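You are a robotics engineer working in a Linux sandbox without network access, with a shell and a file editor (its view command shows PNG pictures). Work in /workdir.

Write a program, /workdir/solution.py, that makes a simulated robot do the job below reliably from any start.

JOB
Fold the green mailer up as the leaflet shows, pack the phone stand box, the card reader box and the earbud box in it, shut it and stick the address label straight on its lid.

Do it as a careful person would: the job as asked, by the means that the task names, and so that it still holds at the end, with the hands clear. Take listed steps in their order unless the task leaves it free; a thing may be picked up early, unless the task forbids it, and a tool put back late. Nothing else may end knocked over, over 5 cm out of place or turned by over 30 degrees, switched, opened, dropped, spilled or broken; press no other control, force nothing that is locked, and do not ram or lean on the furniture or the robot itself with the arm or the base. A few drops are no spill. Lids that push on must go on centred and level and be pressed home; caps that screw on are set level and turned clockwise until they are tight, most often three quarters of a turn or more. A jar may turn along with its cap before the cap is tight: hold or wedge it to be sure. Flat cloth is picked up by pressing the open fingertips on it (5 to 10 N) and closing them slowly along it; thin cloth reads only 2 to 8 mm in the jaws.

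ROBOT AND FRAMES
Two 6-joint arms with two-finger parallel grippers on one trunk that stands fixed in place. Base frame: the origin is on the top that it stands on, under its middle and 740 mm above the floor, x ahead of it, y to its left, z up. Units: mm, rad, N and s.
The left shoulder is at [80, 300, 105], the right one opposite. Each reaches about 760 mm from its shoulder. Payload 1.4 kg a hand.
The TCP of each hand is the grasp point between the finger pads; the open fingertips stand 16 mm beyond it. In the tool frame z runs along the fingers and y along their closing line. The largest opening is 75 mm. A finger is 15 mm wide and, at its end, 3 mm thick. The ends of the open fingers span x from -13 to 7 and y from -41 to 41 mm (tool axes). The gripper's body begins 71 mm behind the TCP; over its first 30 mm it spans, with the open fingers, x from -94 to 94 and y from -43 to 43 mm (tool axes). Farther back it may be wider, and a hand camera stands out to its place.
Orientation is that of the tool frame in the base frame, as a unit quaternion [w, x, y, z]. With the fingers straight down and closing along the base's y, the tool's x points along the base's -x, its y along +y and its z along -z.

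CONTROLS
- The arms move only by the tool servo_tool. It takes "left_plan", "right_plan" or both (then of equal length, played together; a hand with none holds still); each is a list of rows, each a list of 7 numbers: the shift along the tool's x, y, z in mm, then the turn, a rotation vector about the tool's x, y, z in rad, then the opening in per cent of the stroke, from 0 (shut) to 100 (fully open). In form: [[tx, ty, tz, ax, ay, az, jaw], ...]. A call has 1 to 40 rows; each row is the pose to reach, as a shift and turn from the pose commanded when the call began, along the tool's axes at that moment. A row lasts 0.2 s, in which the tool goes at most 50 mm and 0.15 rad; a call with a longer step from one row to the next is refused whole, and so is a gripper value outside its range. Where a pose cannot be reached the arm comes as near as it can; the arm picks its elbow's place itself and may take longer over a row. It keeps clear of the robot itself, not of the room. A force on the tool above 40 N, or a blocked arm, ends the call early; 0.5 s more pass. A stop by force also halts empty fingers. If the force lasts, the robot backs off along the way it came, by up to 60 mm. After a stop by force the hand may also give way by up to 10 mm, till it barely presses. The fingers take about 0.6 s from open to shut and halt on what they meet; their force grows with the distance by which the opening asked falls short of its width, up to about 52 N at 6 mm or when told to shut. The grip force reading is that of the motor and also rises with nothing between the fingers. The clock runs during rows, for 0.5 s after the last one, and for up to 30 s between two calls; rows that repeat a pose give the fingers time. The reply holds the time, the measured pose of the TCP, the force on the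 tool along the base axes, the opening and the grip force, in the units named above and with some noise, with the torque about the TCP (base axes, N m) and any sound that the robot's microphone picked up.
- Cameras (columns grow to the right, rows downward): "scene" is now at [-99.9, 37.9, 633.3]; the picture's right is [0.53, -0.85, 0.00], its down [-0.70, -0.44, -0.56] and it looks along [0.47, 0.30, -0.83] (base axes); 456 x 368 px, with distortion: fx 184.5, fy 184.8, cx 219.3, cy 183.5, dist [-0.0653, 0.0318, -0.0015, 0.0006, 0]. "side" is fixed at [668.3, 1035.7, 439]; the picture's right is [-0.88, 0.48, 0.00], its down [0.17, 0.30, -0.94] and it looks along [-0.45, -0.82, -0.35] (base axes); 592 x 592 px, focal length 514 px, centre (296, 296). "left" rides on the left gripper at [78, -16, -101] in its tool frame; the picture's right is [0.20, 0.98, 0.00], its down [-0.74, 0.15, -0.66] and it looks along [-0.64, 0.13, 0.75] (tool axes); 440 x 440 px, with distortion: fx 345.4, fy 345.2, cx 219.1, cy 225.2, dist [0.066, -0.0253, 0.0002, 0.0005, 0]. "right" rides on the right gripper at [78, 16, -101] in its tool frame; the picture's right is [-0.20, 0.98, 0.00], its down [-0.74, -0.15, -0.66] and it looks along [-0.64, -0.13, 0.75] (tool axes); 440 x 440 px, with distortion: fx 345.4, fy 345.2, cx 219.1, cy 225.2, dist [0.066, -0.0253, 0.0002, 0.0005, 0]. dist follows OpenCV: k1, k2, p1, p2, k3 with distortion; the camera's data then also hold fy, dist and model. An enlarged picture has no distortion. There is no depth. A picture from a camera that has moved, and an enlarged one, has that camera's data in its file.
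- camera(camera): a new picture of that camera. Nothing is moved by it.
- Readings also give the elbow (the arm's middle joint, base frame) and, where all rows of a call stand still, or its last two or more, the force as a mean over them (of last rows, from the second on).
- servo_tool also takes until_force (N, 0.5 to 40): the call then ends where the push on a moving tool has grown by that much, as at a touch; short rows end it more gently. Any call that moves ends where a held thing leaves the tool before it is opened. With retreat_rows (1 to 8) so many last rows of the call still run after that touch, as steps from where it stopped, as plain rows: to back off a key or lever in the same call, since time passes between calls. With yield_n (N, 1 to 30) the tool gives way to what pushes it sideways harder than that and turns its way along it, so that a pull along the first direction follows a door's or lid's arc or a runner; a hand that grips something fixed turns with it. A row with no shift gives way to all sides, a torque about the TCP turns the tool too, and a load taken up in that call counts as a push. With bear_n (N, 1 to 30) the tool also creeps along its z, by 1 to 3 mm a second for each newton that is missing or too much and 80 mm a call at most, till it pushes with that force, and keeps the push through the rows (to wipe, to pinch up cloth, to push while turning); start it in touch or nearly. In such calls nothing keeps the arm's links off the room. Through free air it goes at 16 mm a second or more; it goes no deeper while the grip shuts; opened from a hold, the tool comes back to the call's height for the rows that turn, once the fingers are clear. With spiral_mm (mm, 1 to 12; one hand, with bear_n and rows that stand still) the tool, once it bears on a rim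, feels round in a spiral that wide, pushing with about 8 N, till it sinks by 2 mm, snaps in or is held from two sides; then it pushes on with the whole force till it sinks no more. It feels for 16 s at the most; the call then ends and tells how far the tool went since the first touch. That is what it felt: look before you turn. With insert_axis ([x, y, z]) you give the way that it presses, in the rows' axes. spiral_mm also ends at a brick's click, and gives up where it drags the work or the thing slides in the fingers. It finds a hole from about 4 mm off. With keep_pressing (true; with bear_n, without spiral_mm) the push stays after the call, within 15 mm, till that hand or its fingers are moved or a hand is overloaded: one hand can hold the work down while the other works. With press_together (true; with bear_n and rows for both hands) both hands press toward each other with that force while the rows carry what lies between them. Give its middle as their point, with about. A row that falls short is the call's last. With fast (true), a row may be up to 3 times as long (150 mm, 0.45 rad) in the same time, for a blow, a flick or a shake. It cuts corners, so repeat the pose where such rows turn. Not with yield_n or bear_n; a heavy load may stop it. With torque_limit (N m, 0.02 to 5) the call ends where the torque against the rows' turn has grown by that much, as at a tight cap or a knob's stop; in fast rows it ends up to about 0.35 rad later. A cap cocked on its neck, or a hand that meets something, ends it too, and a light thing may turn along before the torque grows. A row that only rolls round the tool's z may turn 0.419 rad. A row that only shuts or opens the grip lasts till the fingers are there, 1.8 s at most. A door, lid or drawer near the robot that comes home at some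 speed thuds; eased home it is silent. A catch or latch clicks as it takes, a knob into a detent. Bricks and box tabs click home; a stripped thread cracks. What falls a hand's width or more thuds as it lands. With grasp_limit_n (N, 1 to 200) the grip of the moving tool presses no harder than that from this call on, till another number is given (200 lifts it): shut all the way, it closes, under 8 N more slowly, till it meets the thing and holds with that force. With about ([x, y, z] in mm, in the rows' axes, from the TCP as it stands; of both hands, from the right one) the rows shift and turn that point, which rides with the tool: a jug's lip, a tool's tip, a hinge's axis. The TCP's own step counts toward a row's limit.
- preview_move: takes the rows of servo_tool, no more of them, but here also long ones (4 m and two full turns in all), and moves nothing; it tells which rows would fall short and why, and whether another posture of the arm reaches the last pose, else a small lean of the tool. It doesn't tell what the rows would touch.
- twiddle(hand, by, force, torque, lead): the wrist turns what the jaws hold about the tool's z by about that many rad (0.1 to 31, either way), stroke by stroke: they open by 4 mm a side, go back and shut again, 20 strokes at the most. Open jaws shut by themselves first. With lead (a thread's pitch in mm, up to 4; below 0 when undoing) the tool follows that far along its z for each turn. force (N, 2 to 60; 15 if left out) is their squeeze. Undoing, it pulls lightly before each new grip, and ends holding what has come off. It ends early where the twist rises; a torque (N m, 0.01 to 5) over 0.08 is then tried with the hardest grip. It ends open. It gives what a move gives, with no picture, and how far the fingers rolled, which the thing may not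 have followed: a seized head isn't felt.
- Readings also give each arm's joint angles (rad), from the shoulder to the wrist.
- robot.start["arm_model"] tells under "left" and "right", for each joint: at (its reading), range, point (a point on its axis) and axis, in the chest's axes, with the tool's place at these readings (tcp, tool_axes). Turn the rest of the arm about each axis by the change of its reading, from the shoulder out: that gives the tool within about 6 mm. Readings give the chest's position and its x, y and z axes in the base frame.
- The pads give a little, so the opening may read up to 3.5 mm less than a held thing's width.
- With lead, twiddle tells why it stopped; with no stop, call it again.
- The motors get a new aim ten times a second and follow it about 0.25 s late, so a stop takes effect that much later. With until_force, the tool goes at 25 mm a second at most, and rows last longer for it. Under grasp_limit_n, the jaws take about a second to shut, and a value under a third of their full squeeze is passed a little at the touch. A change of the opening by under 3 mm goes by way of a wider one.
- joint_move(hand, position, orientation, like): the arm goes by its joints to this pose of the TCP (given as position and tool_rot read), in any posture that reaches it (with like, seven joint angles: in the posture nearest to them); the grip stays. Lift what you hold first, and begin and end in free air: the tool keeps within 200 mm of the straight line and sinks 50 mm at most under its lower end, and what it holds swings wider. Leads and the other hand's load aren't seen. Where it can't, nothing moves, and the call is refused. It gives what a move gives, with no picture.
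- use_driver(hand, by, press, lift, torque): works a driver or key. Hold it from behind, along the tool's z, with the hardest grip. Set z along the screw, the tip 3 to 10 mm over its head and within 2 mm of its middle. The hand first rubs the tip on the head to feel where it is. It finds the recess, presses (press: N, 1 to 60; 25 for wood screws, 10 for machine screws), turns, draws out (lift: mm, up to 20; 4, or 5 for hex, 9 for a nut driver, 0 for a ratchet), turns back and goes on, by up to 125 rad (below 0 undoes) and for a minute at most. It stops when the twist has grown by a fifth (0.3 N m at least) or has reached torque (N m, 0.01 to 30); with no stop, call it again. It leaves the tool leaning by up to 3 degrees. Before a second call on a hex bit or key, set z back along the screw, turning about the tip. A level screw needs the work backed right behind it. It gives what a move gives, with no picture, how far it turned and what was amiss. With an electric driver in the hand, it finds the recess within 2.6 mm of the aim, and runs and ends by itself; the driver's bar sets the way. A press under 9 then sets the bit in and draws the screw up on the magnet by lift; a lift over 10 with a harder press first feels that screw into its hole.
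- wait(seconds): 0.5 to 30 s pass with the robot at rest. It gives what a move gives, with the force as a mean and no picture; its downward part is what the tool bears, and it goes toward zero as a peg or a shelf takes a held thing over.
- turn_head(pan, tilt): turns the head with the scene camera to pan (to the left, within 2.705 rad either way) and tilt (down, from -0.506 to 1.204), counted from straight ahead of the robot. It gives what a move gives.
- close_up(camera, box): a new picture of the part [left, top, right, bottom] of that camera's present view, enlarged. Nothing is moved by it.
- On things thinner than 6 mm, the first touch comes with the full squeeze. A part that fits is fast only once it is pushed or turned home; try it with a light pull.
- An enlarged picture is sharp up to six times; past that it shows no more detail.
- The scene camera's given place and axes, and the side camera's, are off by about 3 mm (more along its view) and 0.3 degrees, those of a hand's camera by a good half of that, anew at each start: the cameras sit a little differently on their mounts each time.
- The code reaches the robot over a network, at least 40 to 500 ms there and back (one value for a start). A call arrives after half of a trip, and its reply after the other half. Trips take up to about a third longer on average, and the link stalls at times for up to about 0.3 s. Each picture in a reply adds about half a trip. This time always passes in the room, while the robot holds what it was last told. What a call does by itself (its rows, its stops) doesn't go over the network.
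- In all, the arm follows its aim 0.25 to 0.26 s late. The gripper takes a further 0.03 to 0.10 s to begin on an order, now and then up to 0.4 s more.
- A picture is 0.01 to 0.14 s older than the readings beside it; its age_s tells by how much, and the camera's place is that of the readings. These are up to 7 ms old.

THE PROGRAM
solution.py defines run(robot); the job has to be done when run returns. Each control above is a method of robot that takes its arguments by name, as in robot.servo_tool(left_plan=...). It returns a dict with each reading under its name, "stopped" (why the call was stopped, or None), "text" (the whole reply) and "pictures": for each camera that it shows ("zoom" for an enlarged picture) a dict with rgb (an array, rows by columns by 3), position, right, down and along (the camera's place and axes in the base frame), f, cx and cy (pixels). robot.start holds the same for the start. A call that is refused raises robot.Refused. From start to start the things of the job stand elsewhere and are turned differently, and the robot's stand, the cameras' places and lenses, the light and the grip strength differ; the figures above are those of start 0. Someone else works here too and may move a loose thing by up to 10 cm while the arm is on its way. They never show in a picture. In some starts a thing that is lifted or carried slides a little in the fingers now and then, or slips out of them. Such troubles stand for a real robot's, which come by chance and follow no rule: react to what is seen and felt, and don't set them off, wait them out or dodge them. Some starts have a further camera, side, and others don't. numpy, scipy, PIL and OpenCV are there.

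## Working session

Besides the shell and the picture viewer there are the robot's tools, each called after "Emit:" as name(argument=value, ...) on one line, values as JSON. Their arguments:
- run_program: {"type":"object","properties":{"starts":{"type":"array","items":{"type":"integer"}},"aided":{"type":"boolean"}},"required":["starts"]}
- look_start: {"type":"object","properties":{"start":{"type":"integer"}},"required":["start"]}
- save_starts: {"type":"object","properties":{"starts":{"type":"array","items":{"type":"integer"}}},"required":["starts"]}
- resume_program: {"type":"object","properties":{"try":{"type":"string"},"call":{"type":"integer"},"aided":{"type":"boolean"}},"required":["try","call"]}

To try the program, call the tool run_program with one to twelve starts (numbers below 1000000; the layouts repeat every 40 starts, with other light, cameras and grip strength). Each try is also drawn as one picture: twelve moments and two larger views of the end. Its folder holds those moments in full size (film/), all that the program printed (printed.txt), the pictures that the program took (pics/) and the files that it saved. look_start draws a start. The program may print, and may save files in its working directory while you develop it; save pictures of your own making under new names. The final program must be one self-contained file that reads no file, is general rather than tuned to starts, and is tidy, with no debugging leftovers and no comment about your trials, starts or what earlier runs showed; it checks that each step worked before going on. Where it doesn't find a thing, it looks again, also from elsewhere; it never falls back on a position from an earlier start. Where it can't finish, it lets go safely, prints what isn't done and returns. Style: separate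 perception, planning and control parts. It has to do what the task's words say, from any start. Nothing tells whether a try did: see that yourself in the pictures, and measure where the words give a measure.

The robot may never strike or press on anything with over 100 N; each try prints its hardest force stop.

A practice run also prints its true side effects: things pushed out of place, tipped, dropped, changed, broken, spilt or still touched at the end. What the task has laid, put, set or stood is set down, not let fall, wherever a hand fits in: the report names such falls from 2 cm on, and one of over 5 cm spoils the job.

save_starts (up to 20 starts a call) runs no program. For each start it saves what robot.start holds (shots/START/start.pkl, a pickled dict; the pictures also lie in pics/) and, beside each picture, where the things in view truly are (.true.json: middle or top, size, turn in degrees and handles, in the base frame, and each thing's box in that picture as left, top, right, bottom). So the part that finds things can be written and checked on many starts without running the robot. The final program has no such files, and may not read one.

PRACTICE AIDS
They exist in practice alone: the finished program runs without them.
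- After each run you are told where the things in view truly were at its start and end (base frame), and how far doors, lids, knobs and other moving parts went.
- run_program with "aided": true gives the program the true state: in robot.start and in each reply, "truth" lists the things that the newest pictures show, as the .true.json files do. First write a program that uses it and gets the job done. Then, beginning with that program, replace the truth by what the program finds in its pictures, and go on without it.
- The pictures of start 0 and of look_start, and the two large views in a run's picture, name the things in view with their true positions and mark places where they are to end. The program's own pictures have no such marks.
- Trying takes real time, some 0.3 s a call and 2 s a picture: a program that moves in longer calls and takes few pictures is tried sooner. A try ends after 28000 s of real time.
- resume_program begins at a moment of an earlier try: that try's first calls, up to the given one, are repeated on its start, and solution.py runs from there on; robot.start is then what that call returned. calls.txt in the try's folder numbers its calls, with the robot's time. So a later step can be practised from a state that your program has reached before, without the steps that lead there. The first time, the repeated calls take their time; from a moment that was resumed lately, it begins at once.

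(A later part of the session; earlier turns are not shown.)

```bash
cd /workdir/dev; cat p6_work.py
```

```text
# ----------------------------------------------------------------------------
# Control, part 2: carrying out plans
# ----------------------------------------------------------------------------

SQUEEZE = 13
PALM = (7, 0, -71)


class Hands:
    """Takes the hands through free air and along the stations of a plan."""

    def __init__(self, arms, eyes):
        self.arms, self.eyes = arms, eyes
        self.room = Room({hand: arms[hand].kin for hand in HANDS}, np.eye(4), {})
        self.angles = {}
        self.rng = np.random.default_rng(0)
        self.holder = self.carrier = self.holding = None
        self.failures = 0  # of the step at hand

    def refresh(self):
        self.room.place, self.room.things, self.angles = self.eyes.place, self.eyes.solids(), self.eyes.angles

    def expect(self, *args, **more):
        self.eyes.expect(*args, **more)
        self.refresh()

    def glance(self, hand):
        """Lines a hand up with the mailer by its own camera, and by the head's if that shows too little."""
        was = self.room.place
        if not self.eyes.track(self.eyes.hand_view(hand)) or self.eyes.belief.met.sum() < 45:
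            self.eyes.track(self.eyes.head_view(apply(was, (-50, 0, 40)), 230))
        self.refresh()
        distance, turn = gap(was, self.room.place)
        if distance + 150 * turn > 25:
            raise Trouble("the mailer has moved")

    def balls(self, hand):
        arm = self.arms[hand]
        return coarse(arm_balls(arm.kin, arm.true_q, arm.opening))

    def check(self, why):
        if why:
            raise Trouble(why)

    def way(self, hand, start, goal, openings, solids, balls, load=None):
        """Rows that lead through free air from some true joint angles to others, or None."""
        kin = self.arms[hand].kin
        way = route(kin, start, goal, openings, solids, balls, self.rng, self.room.caution, load)
        return way and [(stop - kin.departure(stop - kin.errors[:6]), np.zeros(6), jaw if load is None else 0) for stop, jaw in way]

    def travel(self, *orders):
        if not self.try_travel(*orders):
            raise Trouble("there is no free way for the hands")

    def try_travel(self, *orders):
        """Takes the first of some orders for which the ways are free, if any; each is a list of hand, true joint angles and opening."""
        solids = self.room.solids(self.angles)
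        for legs in orders:
            now, ways = {hand: (self.arms[hand].true_q, self.arms[hand].opening) for hand in HANDS}, []
            for hand, q, opening in legs:
                balls = coarse(arm_balls(self.arms[other(hand)].kin, *now[other(hand)]))
                ways.append({hand: self.way(hand, now[hand][0], q, (now[hand][1], opening), solids, [balls])})
                now[hand] = q, opening
                if not ways[-1][hand]:
                    self.room.barred.append((hand, q))
                    break
            else:
                for way in ways:
                    self.pass_along(way, grasp_limit_n=200)
                return True
        return False

    def pass_along(self, way, **options):
        """Runs a way through free air, and sees that the hand ends where it leads."""
        self.check(self.arms.play(way, **options))
        for hand, rows in way.items():
            if self.arms[hand].regain():
                self.check(self.arms.play({hand: rows[-1:] * 2}))

    def leg(self, hand, station):
        return hand, self.arms[hand].kin.solve(self.room.place @ station.pose)[0], station.opening

    def legs_aside(self, hand, balls):
        """The leg that takes a hand clear of some balls, if it is not."""
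        arm = self.arms[hand]
        if ball_clearance(arm_balls(arm.kin, arm.true_q[None], arm.opening), balls)[0] > 25:
            return []
        q = np.column_stack([*grid(np.linspace(-1.6, 0.6, 12), (-0.2, 0.1, 0.4), (0.9, 1.3), (0.6, 1.1), [np.pi / 2], [0.0])])
        centres = arm_balls(arm.kin, q, arm.opening)
        free = np.minimum(clearance(centres, self.room.solids(self.angles)) * 3 - 35, robot_clearance(arm.kin, centres, [*balls, self.balls(other(hand))]))
        return [(hand, q[np.argmin(np.abs(q - arm.true_q) @ [3, 1, 1, 1, 1, 1] - free)], arm.jaw)]

    def make_way(self, hand, balls):
        self.travel(self.legs_aside(hand, balls))

    def passage(self, leg):
        """The balls that an arm passes through on the straight way to a leg's end, with room to spare."""
        arm = self.arms[leg[0]]
        return coarse(arm_balls(arm.kin, np.linspace(arm.true_q, leg[1], 6), arm.opening)) + [0, 0, 0, 15]

    def prepare(self, plan, force=PRESS):
        """Brings the hands to the start of a plan, the holder pressing."""
        work, idle = self.leg(plan.hand, plan.stations[0]), other(plan.hand)
        if plan.holder:
            hold = self.leg(idle, plan.holder[-1])
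            self.travel(self.legs_aside(plan.hand, [self.passage(hold)]) + [hold, work], self.legs_aside(idle, [self.passage(work)]) + [work, hold])
            self.glance(idle)
            self.hold(idle, plan.holder, force)
        else:
            moving = [card_balls(s.place, s.angles) for s in plan.stations if s.place is not None]
            self.travel(self.legs_aside(idle, [self.passage(work), self.room.sweep(plan.hand, plan.stations), *moving]) + [work])

    def goal(self, station, force=NO_FORCE, opening=None):
        return Goal(self.room.place_at(station) @ station.pose, station.opening if opening is None else opening, force, station.spot)

    def hold(self, hand, stations, force=PRESS):
        """Presses the mailer down, backs it or takes it by an ear."""
        if stations[-2].tag == "stop":
            self.step(hand, [self.goal(stations[-2])], step=6)
            force = 0.0
        elif stations[-2].tag == "astride":
            self.take_hold(hand, stations[-2], stations[-3], "ear")
            self.carrier, force = None, 0.0
        else:
            self.press(hand, self.room.place @ stations[-2].pose, force)
        self.holder, self.holding = hand, force
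        self.trace(hand, stations[0], 0, 0)

    def let_go(self):
        hand, self.holder = self.holder, None
        if hand and self.arms[hand].opening > 0.8:
            self.arms.move({hand: [Goal(), Goal(opening=30), Goal(self.arms[hand].aim @ shift(-45 * EZ))]}, step=15)
        elif hand:
            self.arms.move({hand: [Goal(force=-EZ * self.holding / 3), Goal(shift(14 * EZ) @ self.arms[hand].aim)]}, step=15)

    def take_hold(self, hand, astride, grip, what):
        """Goes astride a panel and shuts the fingers on it."""
        self.follow(hand, [astride])
        self.carrier = hand
        self.step(hand, [self.goal(grip, opening=8), self.goal(grip, opening=0)], step=2, hold=3, grasp_limit_n=200)
        self.trace(hand, grip, 0, 0)
        if not 0.8 < self.arms[hand].opening < 8:
            raise Trouble(f"the {what} was not gripped")

    def come_free(self):
        """After trouble: lets go of the mailer where it is and draws the hands back along their fingers."""
        self.let_go()
        hand, self.carrier = self.carrier, None
        if hand:
            self.arms.move({hand: [Goal(opening=45)]}, hold=3, grasp_limit_n=200)
        for hand in HANDS:
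            arm = self.arms[hand]
            if arm.tip[2] < 75:
                self.arms.move({hand: [Goal(shift(-60 * arm.aim[:3, 2]) @ arm.aim)]}, step=12)

    def try_step(self, hand, goals, **options):
        """Moves the working hand; the holding hand leans against its push. Returns None, or why the move ended early."""
        paths = {hand: goals}
        if self.holder:
            paths[self.holder] = [Goal(force=-EZ * self.holding - 0.5 * goal.force * [1, 1, 0]) for goal in goals]
        return self.arms.move(paths, **options)

    def step(self, hand, goals, **options):
        self.check(self.try_step(hand, goals, **options))

    def follow(self, hand, stations, most=18.0):
        """Goes along stations, pushing as hard as it takes where they say so. Returns that force and what it lacks, mm."""
        arm, effort, lag = self.arms[hand], 0.0, 0.0
        for station in stations:
            if station.push is None:
                effort = 0.0
                self.step(hand, [self.goal(station)], step=12 if station.touch and station.tag != "near" else 25)
                if station.tag == "near":
                    self.glance(hand)
                    self.step(hand, [self.goal(station)])
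                    self.arms.settle([hand])
                self.trace(hand, station, effort, 0)
                continue
            push, effort = self.room.place[:3, :3] @ station.push, max(effort, 3.0 * bool(station.grip and station.push[2] > 0.2))
            for _ in range(4 if station is stations[-1] else 2):
                goal = self.goal(station, effort * push)
                self.step(hand, [goal], step=10)
                lag = (apply(goal.pose, station.spot) - apply(arm.pose, station.spot)) @ push
                self.trace(hand, station, effort, lag)
                if abs(lag) > 1:
                    effort = np.clip(effort + 0.9 * lag / max(push @ arm.softness(station.spot) @ push, 0.8), 0, most)
                if abs(lag) < (1.5 if station is stations[-1] else 6):
                    break
        return effort, lag

    def trace(self, hand, station, effort, lag):
        pass

    def press(self, hand, T, force, spot=(1, 0, TIP)):
        """Sets the tool down at about a pose and presses there. Gives the pose at the height that it was found."""
        self.step(hand, [Goal(shift(4 * EZ) @ T), Goal(shift(-5 * EZ) @ T)], step=4, hold=1)
        height = (apply(self.arms[hand].pose, spot) - apply(T, spot))[2]
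        self.trace(hand, Station(T[None], 0, {}, spot=spot, tag="feel"), force, height)
        T = shift(height * EZ) @ T
        self.step(hand, [Goal(T, force=-force * t * EZ, spot=spot) for t in (0.6, 1)])
        return T

    def transfer(self, plan, name):
        """Carries a box from where the hand's camera finds it. Gives the pose in which it was set down."""
        hand, arm = plan.hand, self.arms[plan.hand]
        above, take, lifted, over, near, put, off = plan.stations
        place = self.room.place
        self.prepare(plan)
        source, box = self.find_again(hand, name) @ place, self.room.things[name]
        held, solids = inv(source @ take.pose), self.room.solids(self.angles)
        del solids[name]
        ends = arm.kin.solve(np.array([source @ lifted.pose, place @ over.pose]))[0]
        way = self.way(hand, *ends, [box.size[1]] * 2, solids, [self.balls(other(hand))], apply(held, box.corners))
        if not way:
            raise Trouble(f"there is no free way for the {name}")

        def still_held():
            if arm.opening < box.size[1] - 5:
                raise Trouble(f"the {name} slipped from the hand")

        self.step(hand, [Goal(shift(22 * EZ) @ source @ take.pose)])
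        self.arms.settle([hand], tolerance=2)
        self.step(hand, [Goal(source @ take.pose)], step=12)
        self.step(hand, [Goal(opening=0)], hold=2, grasp_limit_n=35)
        if abs(arm.opening - box.size[1]) > 5:
            self.step(hand, [Goal(opening=take.opening), Goal(source @ above.pose)], grasp_limit_n=200)
            raise Trouble(f"the {name} was missed")
        self.arms.move({hand: [Goal(source @ lifted.pose)]})
        still_held()
        self.arms.play({hand: way})
        still_held()
        self.arms.move({hand: [Goal(place @ over.pose), Goal(place @ near.pose)]}, step=20)
        still_held()
        self.arms.settle([hand])
        self.arms.move({hand: [Goal(place @ put.pose)]}, step=10)
        self.step(hand, [Goal(opening=put.opening)], hold=1, grasp_limit_n=200)
        self.step(hand, [Goal(place @ off.pose)], step=15)
        return place @ put.pose @ held @ box.pose

    def find_again(self, hand, name):
        """Finds a box with a hand's camera. Gives how it lies moved from where it was thought to be."""
        was = flat_pose(*self.eyes.belief[name])
        found = self.eyes.find_box(self.eyes.hand_view(hand), name)
        self.refresh()
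        now = flat_pose(*self.eyes.belief[name])
        if not found or np.dot(gap(was, now), (1, 60)) > 30:
            raise Trouble(f"the {name} is not where it was")
        return now @ inv(was)

    def drag(self, plan, name):
        """Draws a box along with the fingertips on its top."""
        hand, (_, down, *along, off) = plan.hand, plan.stations
        self.prepare(plan)
        start = shift(apply(self.find_again(hand, name), self.room.things[name].middle) - self.room.things[name].middle) @ self.room.place
        self.step(hand, [Goal(shift(12 * EZ) @ start @ down.pose)])
        self.arms.settle([hand], tolerance=2)
        start = self.press(hand, start @ down.pose, 7) @ inv(down.pose)
        pull = 3 * unit((start @ along[-1].pose - start @ down.pose)[:3, 3])
        self.step(hand, [Goal(start @ each.pose, force=pull - 7 * EZ) for each in along], step=12, hold=1)
        self.trace(hand, along[-1], 0, 0)
        self.step(hand, [Goal(start @ along[-1].pose), Goal(start @ off.pose)], step=12)
        self.eyes.belief.put(name, [*off.things[name].pose[:2, 3], yaw_of(off.things[name].pose)], [12, 12, 0.3])

    def take_wall(self, plan):
        """Grips the front wall, which stands it upright."""
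        hand, (above, astride, grip) = plan.hand, plan.stations[:3]
        self.prepare(Plan(0, hand, plan.stations))
        self.glance(hand)
        self.take_hold(hand, astride, grip, "front wall")

    def free_wall(self, plan, grip, off, above):
        self.step(plan.hand, [self.goal(grip, opening=8), self.goal(off)], step=2)
        self.step(plan.hand, [self.goal(above)])
        self.carrier = None

    def carry(self, hand, stations):
        self.step(hand, [self.goal(s, opening=0) for s in stations], step=14, turn=0.06, holding=True)
        self.trace(hand, stations[-1], 0, 0)

    def slide(self, plan):
        """Moves the mailer by its front wall."""
        self.take_wall(plan)
        self.carry(plan.hand, plan.stations[3:-2])
        self.arms.settle([plan.hand], tolerance=2)
        self.free_wall(plan, *plan.stations[-3:])
        self.expect({"front": min(self.angles["front"] + 9, 90)}, 7, plan.stations[-1].place, slip=4)

    def bend_front(self, plan, seconds):
        """Folds the front wall far over in the fingers and holds it so, that it may stay upright."""
        self.take_wall(plan)
        over, hand = plan.stations[3:-2], plan.hand
        self.carry(hand, over[:-1])
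        self.arms.settle([hand], tries=2)
        self.arms.wait(seconds)
        self.trace(hand, over[-2], 0, 0)
        self.carry(hand, over[-2::-1] + over[-1:])
        self.free_wall(plan, *plan.stations[-3:])
        self.expect({"front": 90, "front ear+": -18, "front ear-": -18}, 8, slip=4)

    def crease_back(self, plan, seconds):
        """Lifts the floor by the front wall while the other hand pins the back wall to the table."""
        hand, place = plan.hand, self.room.place
        self.take_wall(plan)
        self.room.place, self.angles = place, plan.stations[2].angles
        self.travel([self.leg(other(hand), plan.holder[-1])])
        self.hold(other(hand), plan.holder)
        up, down = ([s for s in plan.stations if s.tag == tag] for tag in ("up", "down"))
        self.carry(hand, up)
        self.arms.wait(seconds)
        self.trace(hand, up[-1], 0, 0)
        self.carry(hand, down[:1])
        self.let_go()
        self.room.place, self.angles = down[0].place, down[0].angles
        self.make_way(other(hand), [self.room.sweep(hand, down), *[card_balls(s.place, s.angles) for s in down]])
        self.room.place = place
        self.carry(hand, down[1:])
        self.free_wall(plan, *plan.stations[-3:])
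        self.expect({"back": down[0].angles["back"]}, 10, slip=6)

    def pinch(self, plan, name, wanted):
        """Pinches a flap up, again and again till it should rest at the angle wanted."""
        hand, arm = plan.hand, self.arms[plan.hand]
        self.prepare(plan)
        _, near, _, down, *lift = plan.stations
        self.follow(hand, [near])
        first, length = -1 if lift[-1].pose[2, 1] > 0 else 1, FLAPS[name][0]
        axis, most = self.room.place[:3, :3] @ PANELS[name].axis, np.degrees(gap(down.pose, lift[-1].pose)[1])
        nudge = (0, 3, 5, -2)[self.failures % 4] * outward(name)
        T, corners = self.room.place @ shift(nudge) @ down.pose, tip_corners(down.opening, first)
        inner = corners[apply(T, corners)[:, 2] < apply(T, corners)[:, 2].min() + 1].mean(0)
        middle = inner * [1, 0, 1]
        seated = self.press(hand, turn_about(apply(T, inner), -axis * CARD / down.opening) @ T, PRESS, middle)
        seated = turn_about(apply(seated, middle), axis * (rotvec(arm.pose[:3, :3] @ seated[:3, :3].T) @ axis)) @ seated
        rest, held = self.angles.get(name, 0) + self.angles.get("top" + name[-1], 0), True
        pivot = by_crease = apply(seated, inner)

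        def rolled(angle, width, opening=None, share=1.0, press=PRESS):
            """The hand rolled about the inner fingertip, which bears that share more of the push than the outer one."""
            spot = inner + first * (width - down.opening) / 2 * EY
            T = turn_about(pivot, axis * np.radians(angle)) @ seated
            return Goal(shift(pivot - apply(T, spot)) @ T, opening, -press * EZ, middle + (spot - middle) * share)

        def holds(goals, squeeze, **options):
            why = self.arms.move({hand: goals}, turn=0.1, grasp_limit_n=squeeze, **options)
            if why: print("   ", why[:90])
            self.trace(hand, down, 0, np.degrees(rotvec(arm.pose[:3, :3] @ seated[:3, :3].T) @ axis))
            return not why and arm.opening > (42 if rest < 10 else 8)

        for _ in range(4):
            reach, flat, roll = length * np.cos(np.radians(rest)), rest < 10, 3
            held = holds([rolled(3 * t, reach + 3, 0, t) for t in [0, 0, 0, *np.linspace(0, 1, 28 if flat else 6)]], 7)
            if held and flat:
                held = holds([rolled(a, arm.opening, share=t) for a, t in ((1.5, 0.5), (0, 0), (-1, -0.3))], 7, hold=3)
                pivot = pivot * EZ + apply(arm.pose, inner + first * (arm.opening + 2 - down.opening) / 2 * EY) * [1, 1, 0]
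                held = held and holds([rolled(a, arm.opening + 2, share=t) for a, t in ((-1, -0.3), (-1, -0.3), (0, 0.3), (1, 1))], SQUEEZE)
            if held:
                roll = most
                held = holds([rolled(a, arm.opening + 2) for a in np.linspace(4, most, 13)], SQUEEZE if flat else 11, hold=6)
            if held:
                rest = max(rest, rest_after(most - 10 + np.degrees(np.arccos(min((arm.opening + 5.5) / length, 1)))))
            self.arms.move({hand: [rolled(roll, FULL, FULL, press=PRESS / 2), rolled(3, FULL, press=0)]}, step=6, turn=0.1, grasp_limit_n=200)
            if not held or rest >= wanted:
                break
            pivot = by_crease - 2 * self.room.place[:3, :3] @ outward(name)
            self.step(hand, [Goal(shift(5 * EZ) @ arm.aim), Goal(shift(5 * EZ) @ rolled(3, FULL).pose), rolled(0, FULL, share=0, press=0)])
        self.step(hand, [Goal(shift(-65 * arm.aim[:3, 2]) @ arm.aim)], step=12)
        self.expect({name: rest}, 8 if held else 30, slip=4)

    def fold(self, plan, seconds, name, rest):
        """Pushes a panel along a plan, holds it there for a while, and eases it back to where it rests."""
        self.prepare(plan)
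        effort, lag = self.follow(plan.hand, plan.stations[1:])
        if seconds:
            self.arms.wait(seconds)
        self.trace(plan.hand, plan.stations[-1], effort, lag)
        pushes = [s for s in plan.stations if s.push is not None][::-1]
        last = next((s for s in pushes if s.angles[name] < rest - 5), pushes[-1])
        back = pushes[1:pushes.index(last) + 1]
        R = self.room.place[:3, :3]
        goals = [self.goal(s, R @ s.push * effort * 0.7 * max(0, s.angles[name] - rest) / (pushes[0].angles[name] - rest)) for s in back]
        self.step(plan.hand, goals + [Goal(shift(-8 * R @ last.push) @ self.room.place @ last.pose)], step=14)
        self.let_go()
        self.expect({name: rest}, 10, slip=4)

    def bend_tuck(self, plan, seconds):
        """Creases the tuck flap in the fingers."""
        hand, (above, astride, grip, *bending, loose, off) = plan.hand, plan.stations
        self.prepare(plan, 15)
        self.glance(hand)
        self.take_hold(hand, astride, grip, "tuck flap")
        self.carry(hand, bending[:4])
        self.arms.wait(seconds)
        self.carry(hand, bending[4:])
        self.step(hand, [self.goal(loose)], hold=1)
        self.step(hand, [self.goal(off)])
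        self.carrier = None
        self.let_go()
        self.expect({name: off.angles.get(name, 0) for name in ("lid", "tuck")}, 8, slip=4)

    def tuck_in(self, plan, seconds):
        """Shuts the lid with the tuck flap inside the front wall, and holds it shut for a while."""
        hand, (near, *led, shut, off) = plan.hand, plan.stations
        self.prepare(plan)
        self.follow(hand, [near])
        for station in led:
            force = -EZ * np.interp(station.angles["lid"], (0, 12, 42, 71), (2, 5, 4, 1))
            self.step(hand, [self.goal(station, force)], step=8, turn=0.08)
            if station is led[4]:
                self.arms.wait(seconds)
            self.trace(hand, station, 0, 0)
        self.step(hand, [self.goal(shut), self.goal(shut, -4 * EZ), self.goal(shut, -12 * EZ)], step=6, hold=2)
        self.arms.wait(seconds)
        self.trace(hand, shut, 0, 0)
        self.step(hand, [self.goal(shut), self.goal(off)], step=8)
        if self.holder:
            self.holder = None
            self.step(other(hand), [self.goal(plan.holder[-1])], step=9)
        self.expect({name: SHUT[name] for name in ("back", "lid", "tuck")}, 5, slip=6 if plan.holder else 15)

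    def take_label(self, plan):
        """Peels the label off the feeder. Tells whether it came."""
        hand, arm, source = plan.hand, self.arms[plan.hand], self.room.place @ label_source(self.room)
        self.prepare(Plan(0, hand, plan.stations))
        self.eyes.fit(self.eyes.hand_view(hand), "label")
        self.refresh()
        for station in plan.stations[:5]:
            station.pose = label_source(self.room) @ inv(source) @ self.room.place @ station.pose
        above, under, take, peeling, peeled = plan.stations[:5]
        self.step(hand, [self.goal(above)])
        self.arms.settle([hand])
        self.step(hand, [self.goal(under)], step=10)
        self.arms.settle([hand])
        self.step(hand, [self.goal(take, opening=16), self.goal(take)], step=3, hold=3, grasp_limit_n=200)
        self.trace(hand, take, 0, 0)
        self.step(hand, [self.goal(peeling)], step=3, hold=2)
        self.trace(hand, peeling, 0, 0)
        if apply(arm.aim, (0, 0, TIP))[2] - arm.tip[2] > 10:
            self.step(hand, [self.goal(take), self.goal(under), self.goal(above)], step=5)
            return False
        self.step(hand, [self.goal(peeled)], step=8)
        self.trace(hand, peeled, 0, 0)
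        return True

    def lay_label(self, plan):
        """Lays the label on the lid, and draws the finger from under it while the other hand holds it down."""
        hand, arm, (over, *laying, loose, drawn, off) = plan.hand, self.arms[plan.hand], plan.stations[5:]
        leg = self.leg(hand, over)
        load = apply(inv(plan.stations[2].pose) @ label_source(self.room), [(x, y, z) for x, y in rectangle(110, 102) for z in (0, -50)])
        self.make_way(other(hand), [self.room.sweep(hand, [over, *laying]), self.passage(leg) + [0, 0, 0, 50]])
        way = self.way(hand, arm.true_q, leg[1], (0, 0), self.room.solids(self.angles), [self.balls(other(hand))], load)
        if not way:
            raise Trouble("there is no free way for the label")
        self.check(self.arms.play({hand: way}))
        self.step(hand, [self.goal(laying[0])])
        self.arms.settle([hand])
        self.trace(hand, over, 0, 0)
        for station in laying[1:]:
            self.step(hand, [self.goal(station)], step=5)
            self.trace(hand, station, 0, 0)
        self.travel([self.leg(other(hand), plan.holder[-1])])
        self.hold(other(hand), plan.holder, 10)
        for station in (loose, drawn, off):
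            self.step(hand, [self.goal(station)], step=5)
            self.trace(hand, station, 0, 0)
        self.let_go()

    def dab(self, plan):
        """Presses down at one station after the other."""
        hand, (above, *spots) = plan.hand, plan.stations
        self.prepare(plan)
        self.glance(hand)
        place = self.press(hand, self.room.place @ spots[0].pose, 16) @ inv(spots[0].pose)
        goals = [Goal(shift(10 * EZ) @ place @ spots[0].pose)]
        for T in (place @ spot.pose for spot in spots[1:]):
            goals += [Goal(shift(10 * EZ) @ T), Goal(shift(4 * EZ) @ T), Goal(T), *[Goal(T, force=-14 * EZ)] * 4, Goal(T), Goal(shift(10 * EZ) @ T)]
        self.step(hand, goals + [Goal(shift(50 * EZ) @ T)], step=12)

    def seat_tabs(self, hand, T):
        """Presses a rolled wall down with the palm. The fingers hold it shut as lightly as they can, since their friction stalls it."""
        arm, clicks = self.arms[hand], self.arms.clicks

        def clicked(effort, opening, squeeze=200, hold=7):
            self.try_step(hand, [Goal(T, opening, -effort * EZ, PALM)], step=3, hold=hold, grasp_limit_n=squeeze)
            self.trace(hand, Station((inv(self.room.place) @ T)[None], 0, {}, tag="squeeze"), effort, squeeze)
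            return self.arms.clicks > clicks

        for force, squeeze in ((28, 5), (31, 4), (31, 6), (33, 5)):
            effort = 14.0
            if clicked(effort, 17, hold=1):
                return True
            for count in range(8):
                if clicked(effort, 0, squeeze):
                    return True
                if count == 1:
                    self.let_go()
                elif arm.force[2] > force - 2 and count > 1:
                    break
                effort += np.clip(1.5 * (force - arm.force[2]), 4, 12)
            if clicked(effort + 3, 0, squeeze - 1, 25) or clicked(effort + 3, 20):
                return True
        return False

    def roll(self, plan, tag):
        """Rolls an inner wall over and down. Tells whether its tabs clicked."""
        hand, (*rolling, squeeze, loose, off) = plan.hand, plan.stations
        self.prepare(plan)
        raised = next(i for i, station in enumerate(rolling) if i > 1 and station.angles["outer" + tag] > 75) + 1
        self.follow(hand, rolling[:raised], 5)
        if not self.holding:
            down = plan.holder[0]
            self.holding = down.press
            self.check(self.arms.move({self.holder: [self.goal(down, -share * down.press * EZ, 0) for share in (0.5, 1)]}, step=5, turn=0.06, hold=2))
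            self.trace(self.holder, down, 0, 0)
        self.follow(hand, rolling[raised:], 12)
        self.step(hand, [self.goal(squeeze), Goal(opening=0)], step=4, hold=3, grasp_limit_n=14)
        self.trace(hand, squeeze, 0, 0)
        doubled = 4 < self.arms[hand].opening < 22 and gap(self.arms[hand].pose, self.goal(squeeze).pose)[0] < 25
        locked = doubled and self.seat_tabs(hand, shift(-12 * EZ) @ self.goal(squeeze).pose)
        self.step(hand, [Goal(opening=loose.opening), self.goal(loose)], hold=1, grasp_limit_n=200)
        self.step(hand, [self.goal(off)])
        self.let_go()
        shape = side_at(self.angles, tag, *((90, 180) if locked else (60, 100)))
        self.expect({name: angle for name, angle in shape.items() if name[-1] == tag and "wing" not in name}, 2 if locked else 25, slip=6)
        self.expect({name: max(self.angles[name], 84 if locked else 70) for name in ("front", "back")}, 4 if locked else 10)
        return locked
```

```bash
cd /workdir/dev; cat p0_geom.py; cat x.py e.py b.sh
```

```text
import copy
import heapq
import itertools
import math
import re

import cv2
import numpy as np
from scipy.spatial.transform import Rotation

HANDS = ("left", "right")
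EX, EY, EZ = np.eye(3)
IDENTITY = np.eye(4)


# ----------------------------------------------------------------------------
# Geometry
# ----------------------------------------------------------------------------

def unit(v):
    v = np.asarray(v, float)
    return v / np.linalg.norm(v, axis=-1, keepdims=True)


def dot(a, b):
    return (a * b).sum(-1)


def rot(vector):
    """Rotation matrix of a rotation vector."""
    x, y, z = map(float, vector)
    angle, K = math.sqrt(x * x + y * y + z * z) + 1e-12, np.array([[0, -z, y], [z, 0, -x], [-y, x, 0]])
    return IDENTITY[:3, :3] + math.sin(angle) / angle * K + 2 * (math.sin(angle / 2) / angle) ** 2 * (K @ K)


def rotvec(R):
    return Rotation.from_matrix(R).as_rotvec()


def pose(R=np.eye(3), p=(0, 0, 0)):
    T = IDENTITY.copy()
    T[:3, :3], T[:3, 3] = R, p
    return T


def inv(T):
    return pose(T[:3, :3].T, -T[:3, :3].T @ T[:3, 3])


def apply(T, points):
    return np.asarray(points, float) @ T[:3, :3].T + T[:3, 3]


def shift(v):
    return pose(p=v)


def turn_about(point, vector):
    """The motion that turns by a rotation vector about a point."""
    R = rot(vector)
    return pose(R, np.asarray(point, float) - R @ np.asarray(point, float))


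def flat_pose(x, y, yaw, z=0.0):
    return pose(rot(EZ * yaw), (x, y, z))


def yaw_of(T):
    return float(np.arctan2(T[1, 0], T[0, 0]))


def wrap(angle, period=2 * np.pi):
    return (angle + period / 2) % period - period / 2


def blend(A, B, t):
    return pose(A[:3, :3] @ rot(rotvec(A[:3, :3].T @ B[:3, :3]) * t), A[:3, 3] * (1 - t) + B[:3, 3] * t)


def gap(A, B):
    """Distance and angle between two poses."""
    return np.linalg.norm(A[:3, 3] - B[:3, 3]), np.linalg.norm(rotvec(A[:3, :3].T @ B[:3, :3]))


def axes(z, x=None, y=None):
    """Tool axes with the fingers along z and the tool's x or y as near as can be to the one given."""
    z = unit(z)
    if y is not None:
        x = unit(np.cross(y, z))
    y = unit(np.cross(z, x))
    return np.column_stack([np.cross(y, z), y, z])


def inside(polygon, xy):
    """Which of the points lie in the polygon."""
    a, b = polygon[:, None], np.roll(polygon, -1, 0)[:, None]
    x, y = xy[None, :, 0], xy[None, :, 1]
    spans = (a[..., 1] > y) != (b[..., 1] > y)
    rise = np.where(spans, b[..., 1] - a[..., 1], 1.0)
    return (spans & (x < a[..., 0] + (y - a[..., 1]) * (b[..., 0] - a[..., 0]) / rise)).sum(0) % 2 == 1


# ----------------------------------------------------------------------------
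# The mailer's die cut. Its frame: x towards the front wall, z up, origin under
# the floor's middle. Names end in + or - for the side of y they lie on.
# ----------------------------------------------------------------------------

CARD = 3.0
HALF_X, HALF_Y = 61.5, 103.0


class Panel:
    """A flat piece of the blank; the outline's closing edge is its crease."""

    def __init__(self, parent, pivot, axis, outline, creases=()):
        self.parent, self.axis = parent, np.array(axis, float)
        self.pivot = np.array([*pivot, CARD / 2])
        self.outline = np.array(outline, float)
        half, quarter = (turn_about(self.pivot, self.axis * angle) - IDENTITY for angle in (np.pi, np.pi / 2))
        self.sine, self.versine = quarter - half / 2, half / 2
        self.cuts = [(self.outline[i], self.outline[i + 1]) for i in range(len(outline) - 1) if i not in creases]


def die_cut():
    def both(half):
        return half + [(x, -y) for x, y in half[::-1]]

    def across(half):
        return half + [(-x, y) for x, y in half[::-1]]

    notch = [(126.5, 10), (122, 8.9), (118.5, 6), (116.5, 0), (118.5, -6), (122, -8.9), (126.5, -10)]
    corner = [(-285.5 - 22 * np.sin(a), 66 + 22 * np.cos(a)) for a in np.linspace(0, np.pi / 2, 5)]
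    panels = {
        "floor": Panel(None, (0, 0), EZ, both([(-HALF_X, HALF_Y), (HALF_X, HALF_Y)]), creases=(0, 1, 2)),
        "front": Panel("floor", (HALF_X, 0), -EY, [(HALF_X, 100), (126.5, 100)] + notch + [(126.5, -100), (HALF_X, -100)], (0, 9)),
        "back": Panel("floor", (-HALF_X, 0), EY, both([(-HALF_X, 100), (-128, 100)]), creases=(0, 1, 2)),
        "lid": Panel("back", (-128, 0), EY, both([(-128, 92.5), (-248.5, 92.5)]), creases=(0, 1, 2)),
        "tuck": Panel("lid", (-248.5, 0), EY, both([(-248.5, 88)] + corner)),
    }
    sides = {
        "front ear": ("front", 100, [(65.7, 100), (65.7, 155), (69, 158.5), (108, 158.5), (123, 133), (124, 100)], ()),
        "back ear": ("back", 100, [(-66, 100), (-66, 155), (-69.5, 158.5), (-110, 158.5), (-123.5, 134), (-125, 100)], ()),
        "outer": ("floor", HALF_Y, across([(63, HALF_Y), (63, 168)]), (1,)),
        "top": ("outer", 168, across([(60, 168), (60, 174.5)]), (0, 1, 2)),
        "inner": ("top", 174.5, across([(59.5, 174.5), (56.5, 240), (44, 240), (43, 243), (23, 243), (22, 240)]), (2, 3, 4, 6, 7, 8)),
        "wing": ("lid", 92.5, [(-131.5, 92.5), (-134, 104), (-143, 120), (-159, 136), (-181, 149), (-222.5, 149), (-241, 92.5)], ()),
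    }
    for side, tag in ((1, "+"), (-1, "-")):
        for name, (parent, crease, outline, creases) in sides.items():
            parent += tag if parent in sides else ""
            panels[name + tag] = Panel(parent, (0, side * crease), side * EX, [(x, side * y) for x, y in outline], creases)
    for x in (-32.5, 32.5):
        for y in (-97.5, 97.5):
            slot = np.array([(x - 13, y - 2.25), (x + 13, y - 2.25), (x + 13, y + 2.25), (x - 13, y + 2.25)])
            panels["floor"].cuts += [(slot[i], slot[i - 1]) for i in range(4)]
            SLOTS.append(slot)
    return panels


SLOTS = []
PANELS = die_cut()


def panel_poses(place, angles):
    """Each panel's pose, for the floor's pose and the creases' angles in degrees."""
    poses = {}
    for name, panel in PANELS.items():
        poses[name] = place if panel.parent is None else poses[panel.parent]
        if angles.get(name):
            angle = math.radians(angles[name])
            poses[name] = poses[name] @ (IDENTITY + math.sin(angle) * panel.sine + (1 - math.cos(angle)) * panel.versine)
    return poses

# ---- dev experiment helper (aided)
import os
TN={'front':'front wall','back':'back wall','lid':'lid','tuck':'tuck flap'}
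for t_,s_ in (('+','right'),('-','left')):
    for a_,b_ in (('front ear','front ear'),('back ear','back ear'),('outer','outer wall'),('top','wall top'),('inner','inner wall'),('wing','lid wing')): TN[a_+t_]=s_+' '+b_
class Proxy:
    clicks=0
    def __init__(s,robot): s.r=robot; s.n=0; s.start=robot.start; s.Refused=robot.Refused; s.tr={}; s.last=[]; s.t=0; s.note(robot.start)
    def note(s,r):
        T=r.get('truth') or []; s.truth=T; s.t=r.get('time_s',s.t)
        for t in T: s.tr[t['name'].replace('green mailer ','')]=t
        s.last=[t['name'].replace('green mailer ','') for t in T]
        if r.get('stopped'): print('  STOP',r['stopped'][:70])
        for l in r.get('text','').splitlines():
            if 'heard' in l or 'sound' in l.lower() or 'click' in l: print('  SOUND',l[:100]); s.clicks+='click' in l
    def __getattr__(s,k):
        def f(**a): s.n+=1; r=getattr(s.r,k)(**a); s.note(r); return r
        return f
def ang(a): return ' '.join('%s=%.0f'%(k.replace('ront ear','e').replace('ack ear','e'),v) for k,v in a.items() if abs(v)>1.5)
def foot(R,tag):
    o,t,i=np.radians(np.cumsum([R.tr[TN[n+tag]]['now'] if TN[n+tag] in R.tr else 0 for n in ('outer','top','inner')]))
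    return 103.24+65.07*np.cos(o)+6.8*np.cos(t)+66*np.cos(i), 1.5+65.07*np.sin(o)+6.8*np.sin(t)+66*np.sin(i)
class XE(Eyes):
    TRUE=True; LOG=False
    def truth_angles(s): R=s.robot; return {n:R.tr[t]['now'] for n,t in TN.items() if t in R.last}
    def track(s,view,worked=()):
        R=s.robot; ta=s.truth_angles(); before=copy.deepcopy(s.belief)
        if 'TW' in globals():
            M=TW.body('floor'); s.expect(TW.angles(),0.7,place=flat_pose(*M[:2,3],yaw_of(M))@shift(TW.P.get('off',(0,0,0)))); s.belief.blur('mailer',[.3,.3,.003],slice(3)); return True
        t=time.time(); ok=Eyes.track(s,view,worked); met=s.belief.met; o=''; A=s.angles
        if 'green mailer' in R.last:
            m=R.tr['green mailer']; o='err %s %.1f t%.0f'%(np.round(s.place[:2,3]-m['centre'][:2]).astype(int),wrap(np.degrees(yaw_of(s.place))-m['yaw'],90),m.get('tilt',0))
        off={n:a for n,a in ta.items() if abs(A[n]-a)>6 and n[:3]!='top'}
        s.k=getattr(s,'k',0)+1; s.off={**{n:a for n,a in getattr(s,'off',{}).items() if n not in ta},**off}
        print('   see%d'%s.k,view.source,ok,'%d/%d'%(met.sum(),len(met)),o,'%.1fs'%(time.time()-t),*['%s=%.0f~%.0f(%.0f)'%(n.replace(' ear','e'),A[n],s.doubt(n),a) for n,a in off.items()])
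        v=copy.copy(view); v.eye=None; v.known={}; v.smooth=v.shares=None
        dump((v,before['mailer'],before.spread('mailer'),s.belief['mailer'],ta,ok,R.truth),'v%03d.pkl'%s.k)
        return ok
def fix(c):
    for d in (c.room.things,c.room.fixtures):
        for v in d.values(): Solid.__init__(v,v.pose,v.outline,v.low,v.high)
    c.room.__dict__.setdefault('filled',0); c.room.caution=0; c.room.barred=[]; c.failures=0; return c
def adapt(c):
    c.arms.__dict__.setdefault('clicks',0)
    c.__dict__.setdefault('loose',['label',*ITEMS]); c.__dict__.setdefault('holding',None); c.__dict__.setdefault('done',[]); c.__dict__.setdefault('home',None); c.snapping=False; B=c.eyes.belief; B.__dict__.setdefault('met',np.zeros(0,bool)); B.__dict__.setdefault('sought',np.zeros(0,int))
    if 'slide' in c.done: c.done+=['settle']
class X(Job):
    @staticmethod
    def get(robot,verbose=1):
        P=Proxy(robot)
        if 'arm_model' in robot.start and robot.start.get('time_s',0)<2:
            c=X.__new__(X); A=Arms(P); Hands.__init__(c,A,XE(A)); c.loose=['label',*ITEMS]; c.done=[]; c.home=None; c.snapping=False; c.n=0; c.side=View(robot.start['pictures']['side']) if 'side' in robot.start['pictures'] else None
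        else:
            t0=robot.start['time_s']; print('t0',t0)
            for f in sorted(glob.glob('/workdir/runs/*/ck_*.pkl'),key=lambda f:(abs(float(f.split('_')[-1][:-4])-t0)//3,-int(f.split('/')[3][:3])))[:12]:
                c,P.n,P.tr=undump(f); e=max(np.abs(c.arms[h].q-np.array(robot.start[h+'_joint angles'])[JOINTS]).max() for h in HANDS)
                if e<.02: break
            else: raise Exception('no checkpoint')
            print('resumed',f); adapt(c)
        if 'TW' in globals():
            M=TW.body('floor'); c.eyes.belief.put('mailer',np.r_[M[:2,3],yaw_of(M),np.zeros(len(CARD_SHAPE.creases))],np.full(3+len(CARD_SHAPE.creases),.01)); c.expect(TW.angles(),.7)
            for h in HANDS: c.eyes.belief.put(h,0*Kinematics.SPREAD,Kinematics.SPREAD*.01)
            for n in TW.loose:
                if n in ITEMS and np.linalg.norm(TW.body(n)[:2,3]-M[:2,3])<30: c.room.filled=54; c.loose.remove(n)
                elif n in ITEMS: B=TW.body(n); c.eyes.belief.put(n,[*B[:2,3],yaw_of(B)],[1,1,.01])
            c.eyes.recall(c.eyes.belief); c.refresh(); X.look_round=X.look; c.first=os.environ['FROM']; c.side=None
        fix(c)
        c.robot=c.arms.robot=c.eyes.robot=P; c.verbose=verbose; c.room.__dict__.setdefault('filled',0); c.__dict__.setdefault('loose',['label',*ITEMS]); c.__dict__.setdefault('holding',None); return c
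    def do(s,tag,f,*a,tries=4,go_on=False):
        if getattr(s,'first',None) in (tag,None): s.first=None
        if tag in s.done or s.first: return
        try: s.attempt(f,*a,tries=tries)
        except Trouble:
            if not go_on: s.obs('failed'); raise
            print('FAILED',tag)
        s.done.append(tag); s.obs(tag); P=s.robot; s.arms.wait(0.5)
        s.robot=s.arms.robot=s.eyes.robot=None
        dump((s,P.n,P.tr),'ck_%s_%.1f.pkl'%(tag.replace(' ','_'),P.t)); s.robot=s.arms.robot=s.eyes.robot=P
        M=s.room.place; print('DONE',tag,'call',P.n,'t=%.0f cpu=%.0f'%(P.t,time.process_time()),np.round(M[:2,3]),'%.0f'%np.degrees(yaw_of(M)),ang(s.angles))
    def look(s,*h,**k):
        Job.look(s,*h,**k); bad={n:a for n,a in getattr(s.eyes,'off',{}).items() if abs(s.angles[n]-a)>14}; s.eyes.off={}
        if bad: print('MISS',{n:'%.0f>%.0f'%(s.angles[n],a) for n,a in bad.items()})
    FIX=True
    def way(s,hand,start,goal,openings,solids,balls,load=None):
        w=Job.way(s,hand,start,goal,openings,solids,balls,load)
        if not w:
            kin=s.arms[hand].kin; f=lambda q,o:'%.0f/%.0f'%(clearance(arm_balls(kin,q[None],o),solids)[0],robot_clearance(kin,arm_balls(kin,q[None],o),balls)[0])
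            print('   noway',hand,np.round(np.degrees(start)),f(start,openings[0]),np.round(np.degrees(goal)),f(goal,openings[1]))
            s.nw=getattr(s,'nw',0)+1; dump((hand,kin,start,goal,openings,solids,balls,load),'noway%d.pkl'%s.nw)
        return w
    def obs(s,tag):
        if 'TW' in globals(): return
        if tag[:4] in ('lock','shut','stic','pack'): print('  TRUE',ang(s.eyes.truth_angles())); s.report()
        if tag in ('stand_clear','shut_lid','failed'):
            P=apply(s.room.place,(0,0,60)); s.snap(P,150,tag); v=s.eyes.head_view(P,150); s.save({'rgb':v.rgb},'head'+tag); print('  TRUE',ang(s.eyes.truth_angles())); s.report()
    def report(s):
        R=s.robot; m=R.tr.get('green mailer')
        if not m: return
        M=flat_pose(*m['centre'][:2],yaw_of(s.room.place)+np.radians(wrap(m['yaw']-np.degrees(yaw_of(s.room.place)),90)))
        print('  IN',*['%s %s y%.0f t%s;'%(n[:5],np.round(apply(inv(M),R.tr[n]['centre'])).astype(int),wrap(R.tr[n]['yaw']-m['yaw'],90),R.tr[n].get('tilt')) for n in (*ITEMS,'address label') if n in R.last and np.linalg.norm(np.array(R.tr[n]['centre'][:2])-M[:2,3])<130])
    def tell(s,name):
        t=s.robot.tr.get({'label':'address label'}.get(name,name)); b=s.eyes.belief[name] if name in s.eyes.belief else None
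        print('  ',name,'believed',None if b is None else np.round(b*[1,1,57.3]),'true',t and (np.round(t['centre']),t.get('yaw'),t.get('tilt')))
    def locate(s,name,*a): Job.locate(s,name,*a); s.tell(name)
    def come_free(s):
        e=sys.exc_info()[1]
        if not isinstance(e,Trouble): traceback.print_exc(limit=-2,file=sys.stdout)
        elif type(s) is X:
            P=s.robot; s.robot=s.arms.robot=s.eyes.robot=None; dump((s,P.n,P.tr),'bad_%d.pkl'%P.n); s.robot=s.arms.robot=s.eyes.robot=P; print('  at call',P.n)
        Job.come_free(s)
    def snap(s,P,half=100,tag=''):
        if s.side is None: return
        c=s.side; uv=c.project(np.array(P,float)); k=c.f[0]*half/apply(inv(c.pose),P)[2]
        try: r=s.arms.take(s.robot.close_up(camera='side',box=[int(uv[0]-k),int(uv[1]-k),int(uv[0]+k),int(uv[1]+k)]))
        except s.robot.Refused: return
        s.save(r['pictures']['zoom'],tag)
    def cam(s,cam,tag=''): s.save(s.arms.take(s.robot.camera(camera=cam))['pictures'][cam],tag)
    def save(s,p,tag):
        s.n+=1; cv2.imwrite('s%02d_%s.png'%(s.n,tag.replace(' ','_')),(255*(p['rgb'][:,:,::-1]/255.)**0.7).astype(np.uint8))
    def trace(s,h,st,effort,lag):
        if not s.verbose: return
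        if st.tag=='feel': print('  feel %.1f'%lag); return
        if st.pose is None: st.pose=st.poses[0]
        if s.snapping: s.snap(s.arms[h].tip,s.snapping,st.tag or '')
        A=s.arms; R=s.robot; a=A[h]; B=inv(s.room.place); now={n:R.tr[t]['now'] for n,t in TN.items() if t in R.last and (abs(R.tr[t]['now']-s.angles.get(n,0))>2.5 or abs(st.angles.get(n,0)-s.angles.get(n,0))>2.5)}
        m=R.tr.get('green mailer'); err=apply(B@a.pose,st.spot)-apply(st.pose,st.spot)
        print(' ',st.tag or '',np.round(apply(B@a.pose,st.spot)).astype(int),'e',np.round(err).astype(int),'f%.0f l%.1f'%(effort,lag),'w%.1f g%.0f'%(a.opening,a.grip),np.round(B[:3,:3]@a.force).astype(int),'M%s y%.0f t%.0f'%(np.round(apply(B,m['centre'])[:2]).astype(int),wrap(m['yaw']-np.degrees(yaw_of(s.room.place)),90),m.get('tilt',0)) if 'green mailer' in R.last else '',ang(now),*(['Y%.2f z%.2f'%foot(R,'+' if st.pose[1,3]>0 else '-')] if st.tag=='squeeze' else []))
    def planned(s,plan):
        plan=Job.planned(s,plan)
        f=lambda T:'b%.0f d%.0f'%(bearing_of(T[:3,2]),np.degrees(np.arcsin(-T[2,2])))
        if s.verbose and isinstance(plan,Plan): print('PLAN',plan.hand,'%.1f'%plan.cost,f(plan.stations[0].pose),'->',f(plan.stations[-1].pose),'hold '+str(np.round(apply(plan.holder[-2].pose,(0,0,TIP))[:2]))+f(plan.holder[-2].pose) if plan.holder else '')
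        return plan

import sys,traceback
def run(robot):
    out=sys.stdout; sys.stdout=open('log.txt','w',1)
    try: main(robot)
    except Exception as e: traceback.print_exc(limit=-3,file=sys.stdout); print(repr(e)[:100],file=out)
    finally: sys.stdout=out
def main(robot):
    c=(PX if 'PX' in globals() else X).get(robot,1)
    for steps in c.stages().values():
        for f,*a in steps: c.do(f.__name__+''.join('_'+x.replace(' box','') for x in a if isinstance(x,str)),f,*a,tries=5)
cd /workdir; cat dev/p0_geom.py dev/p1_see.py dev/p2_arm.py dev/p7_eyes.py dev/p4_plan.py dev/p5_moves.py dev/p3_ctl.py dev/p6_work.py dev/p8_job.py dev/dbg.py dev/x.py dev/e.py > solution.py; python3 -m py_compile solution.py
```

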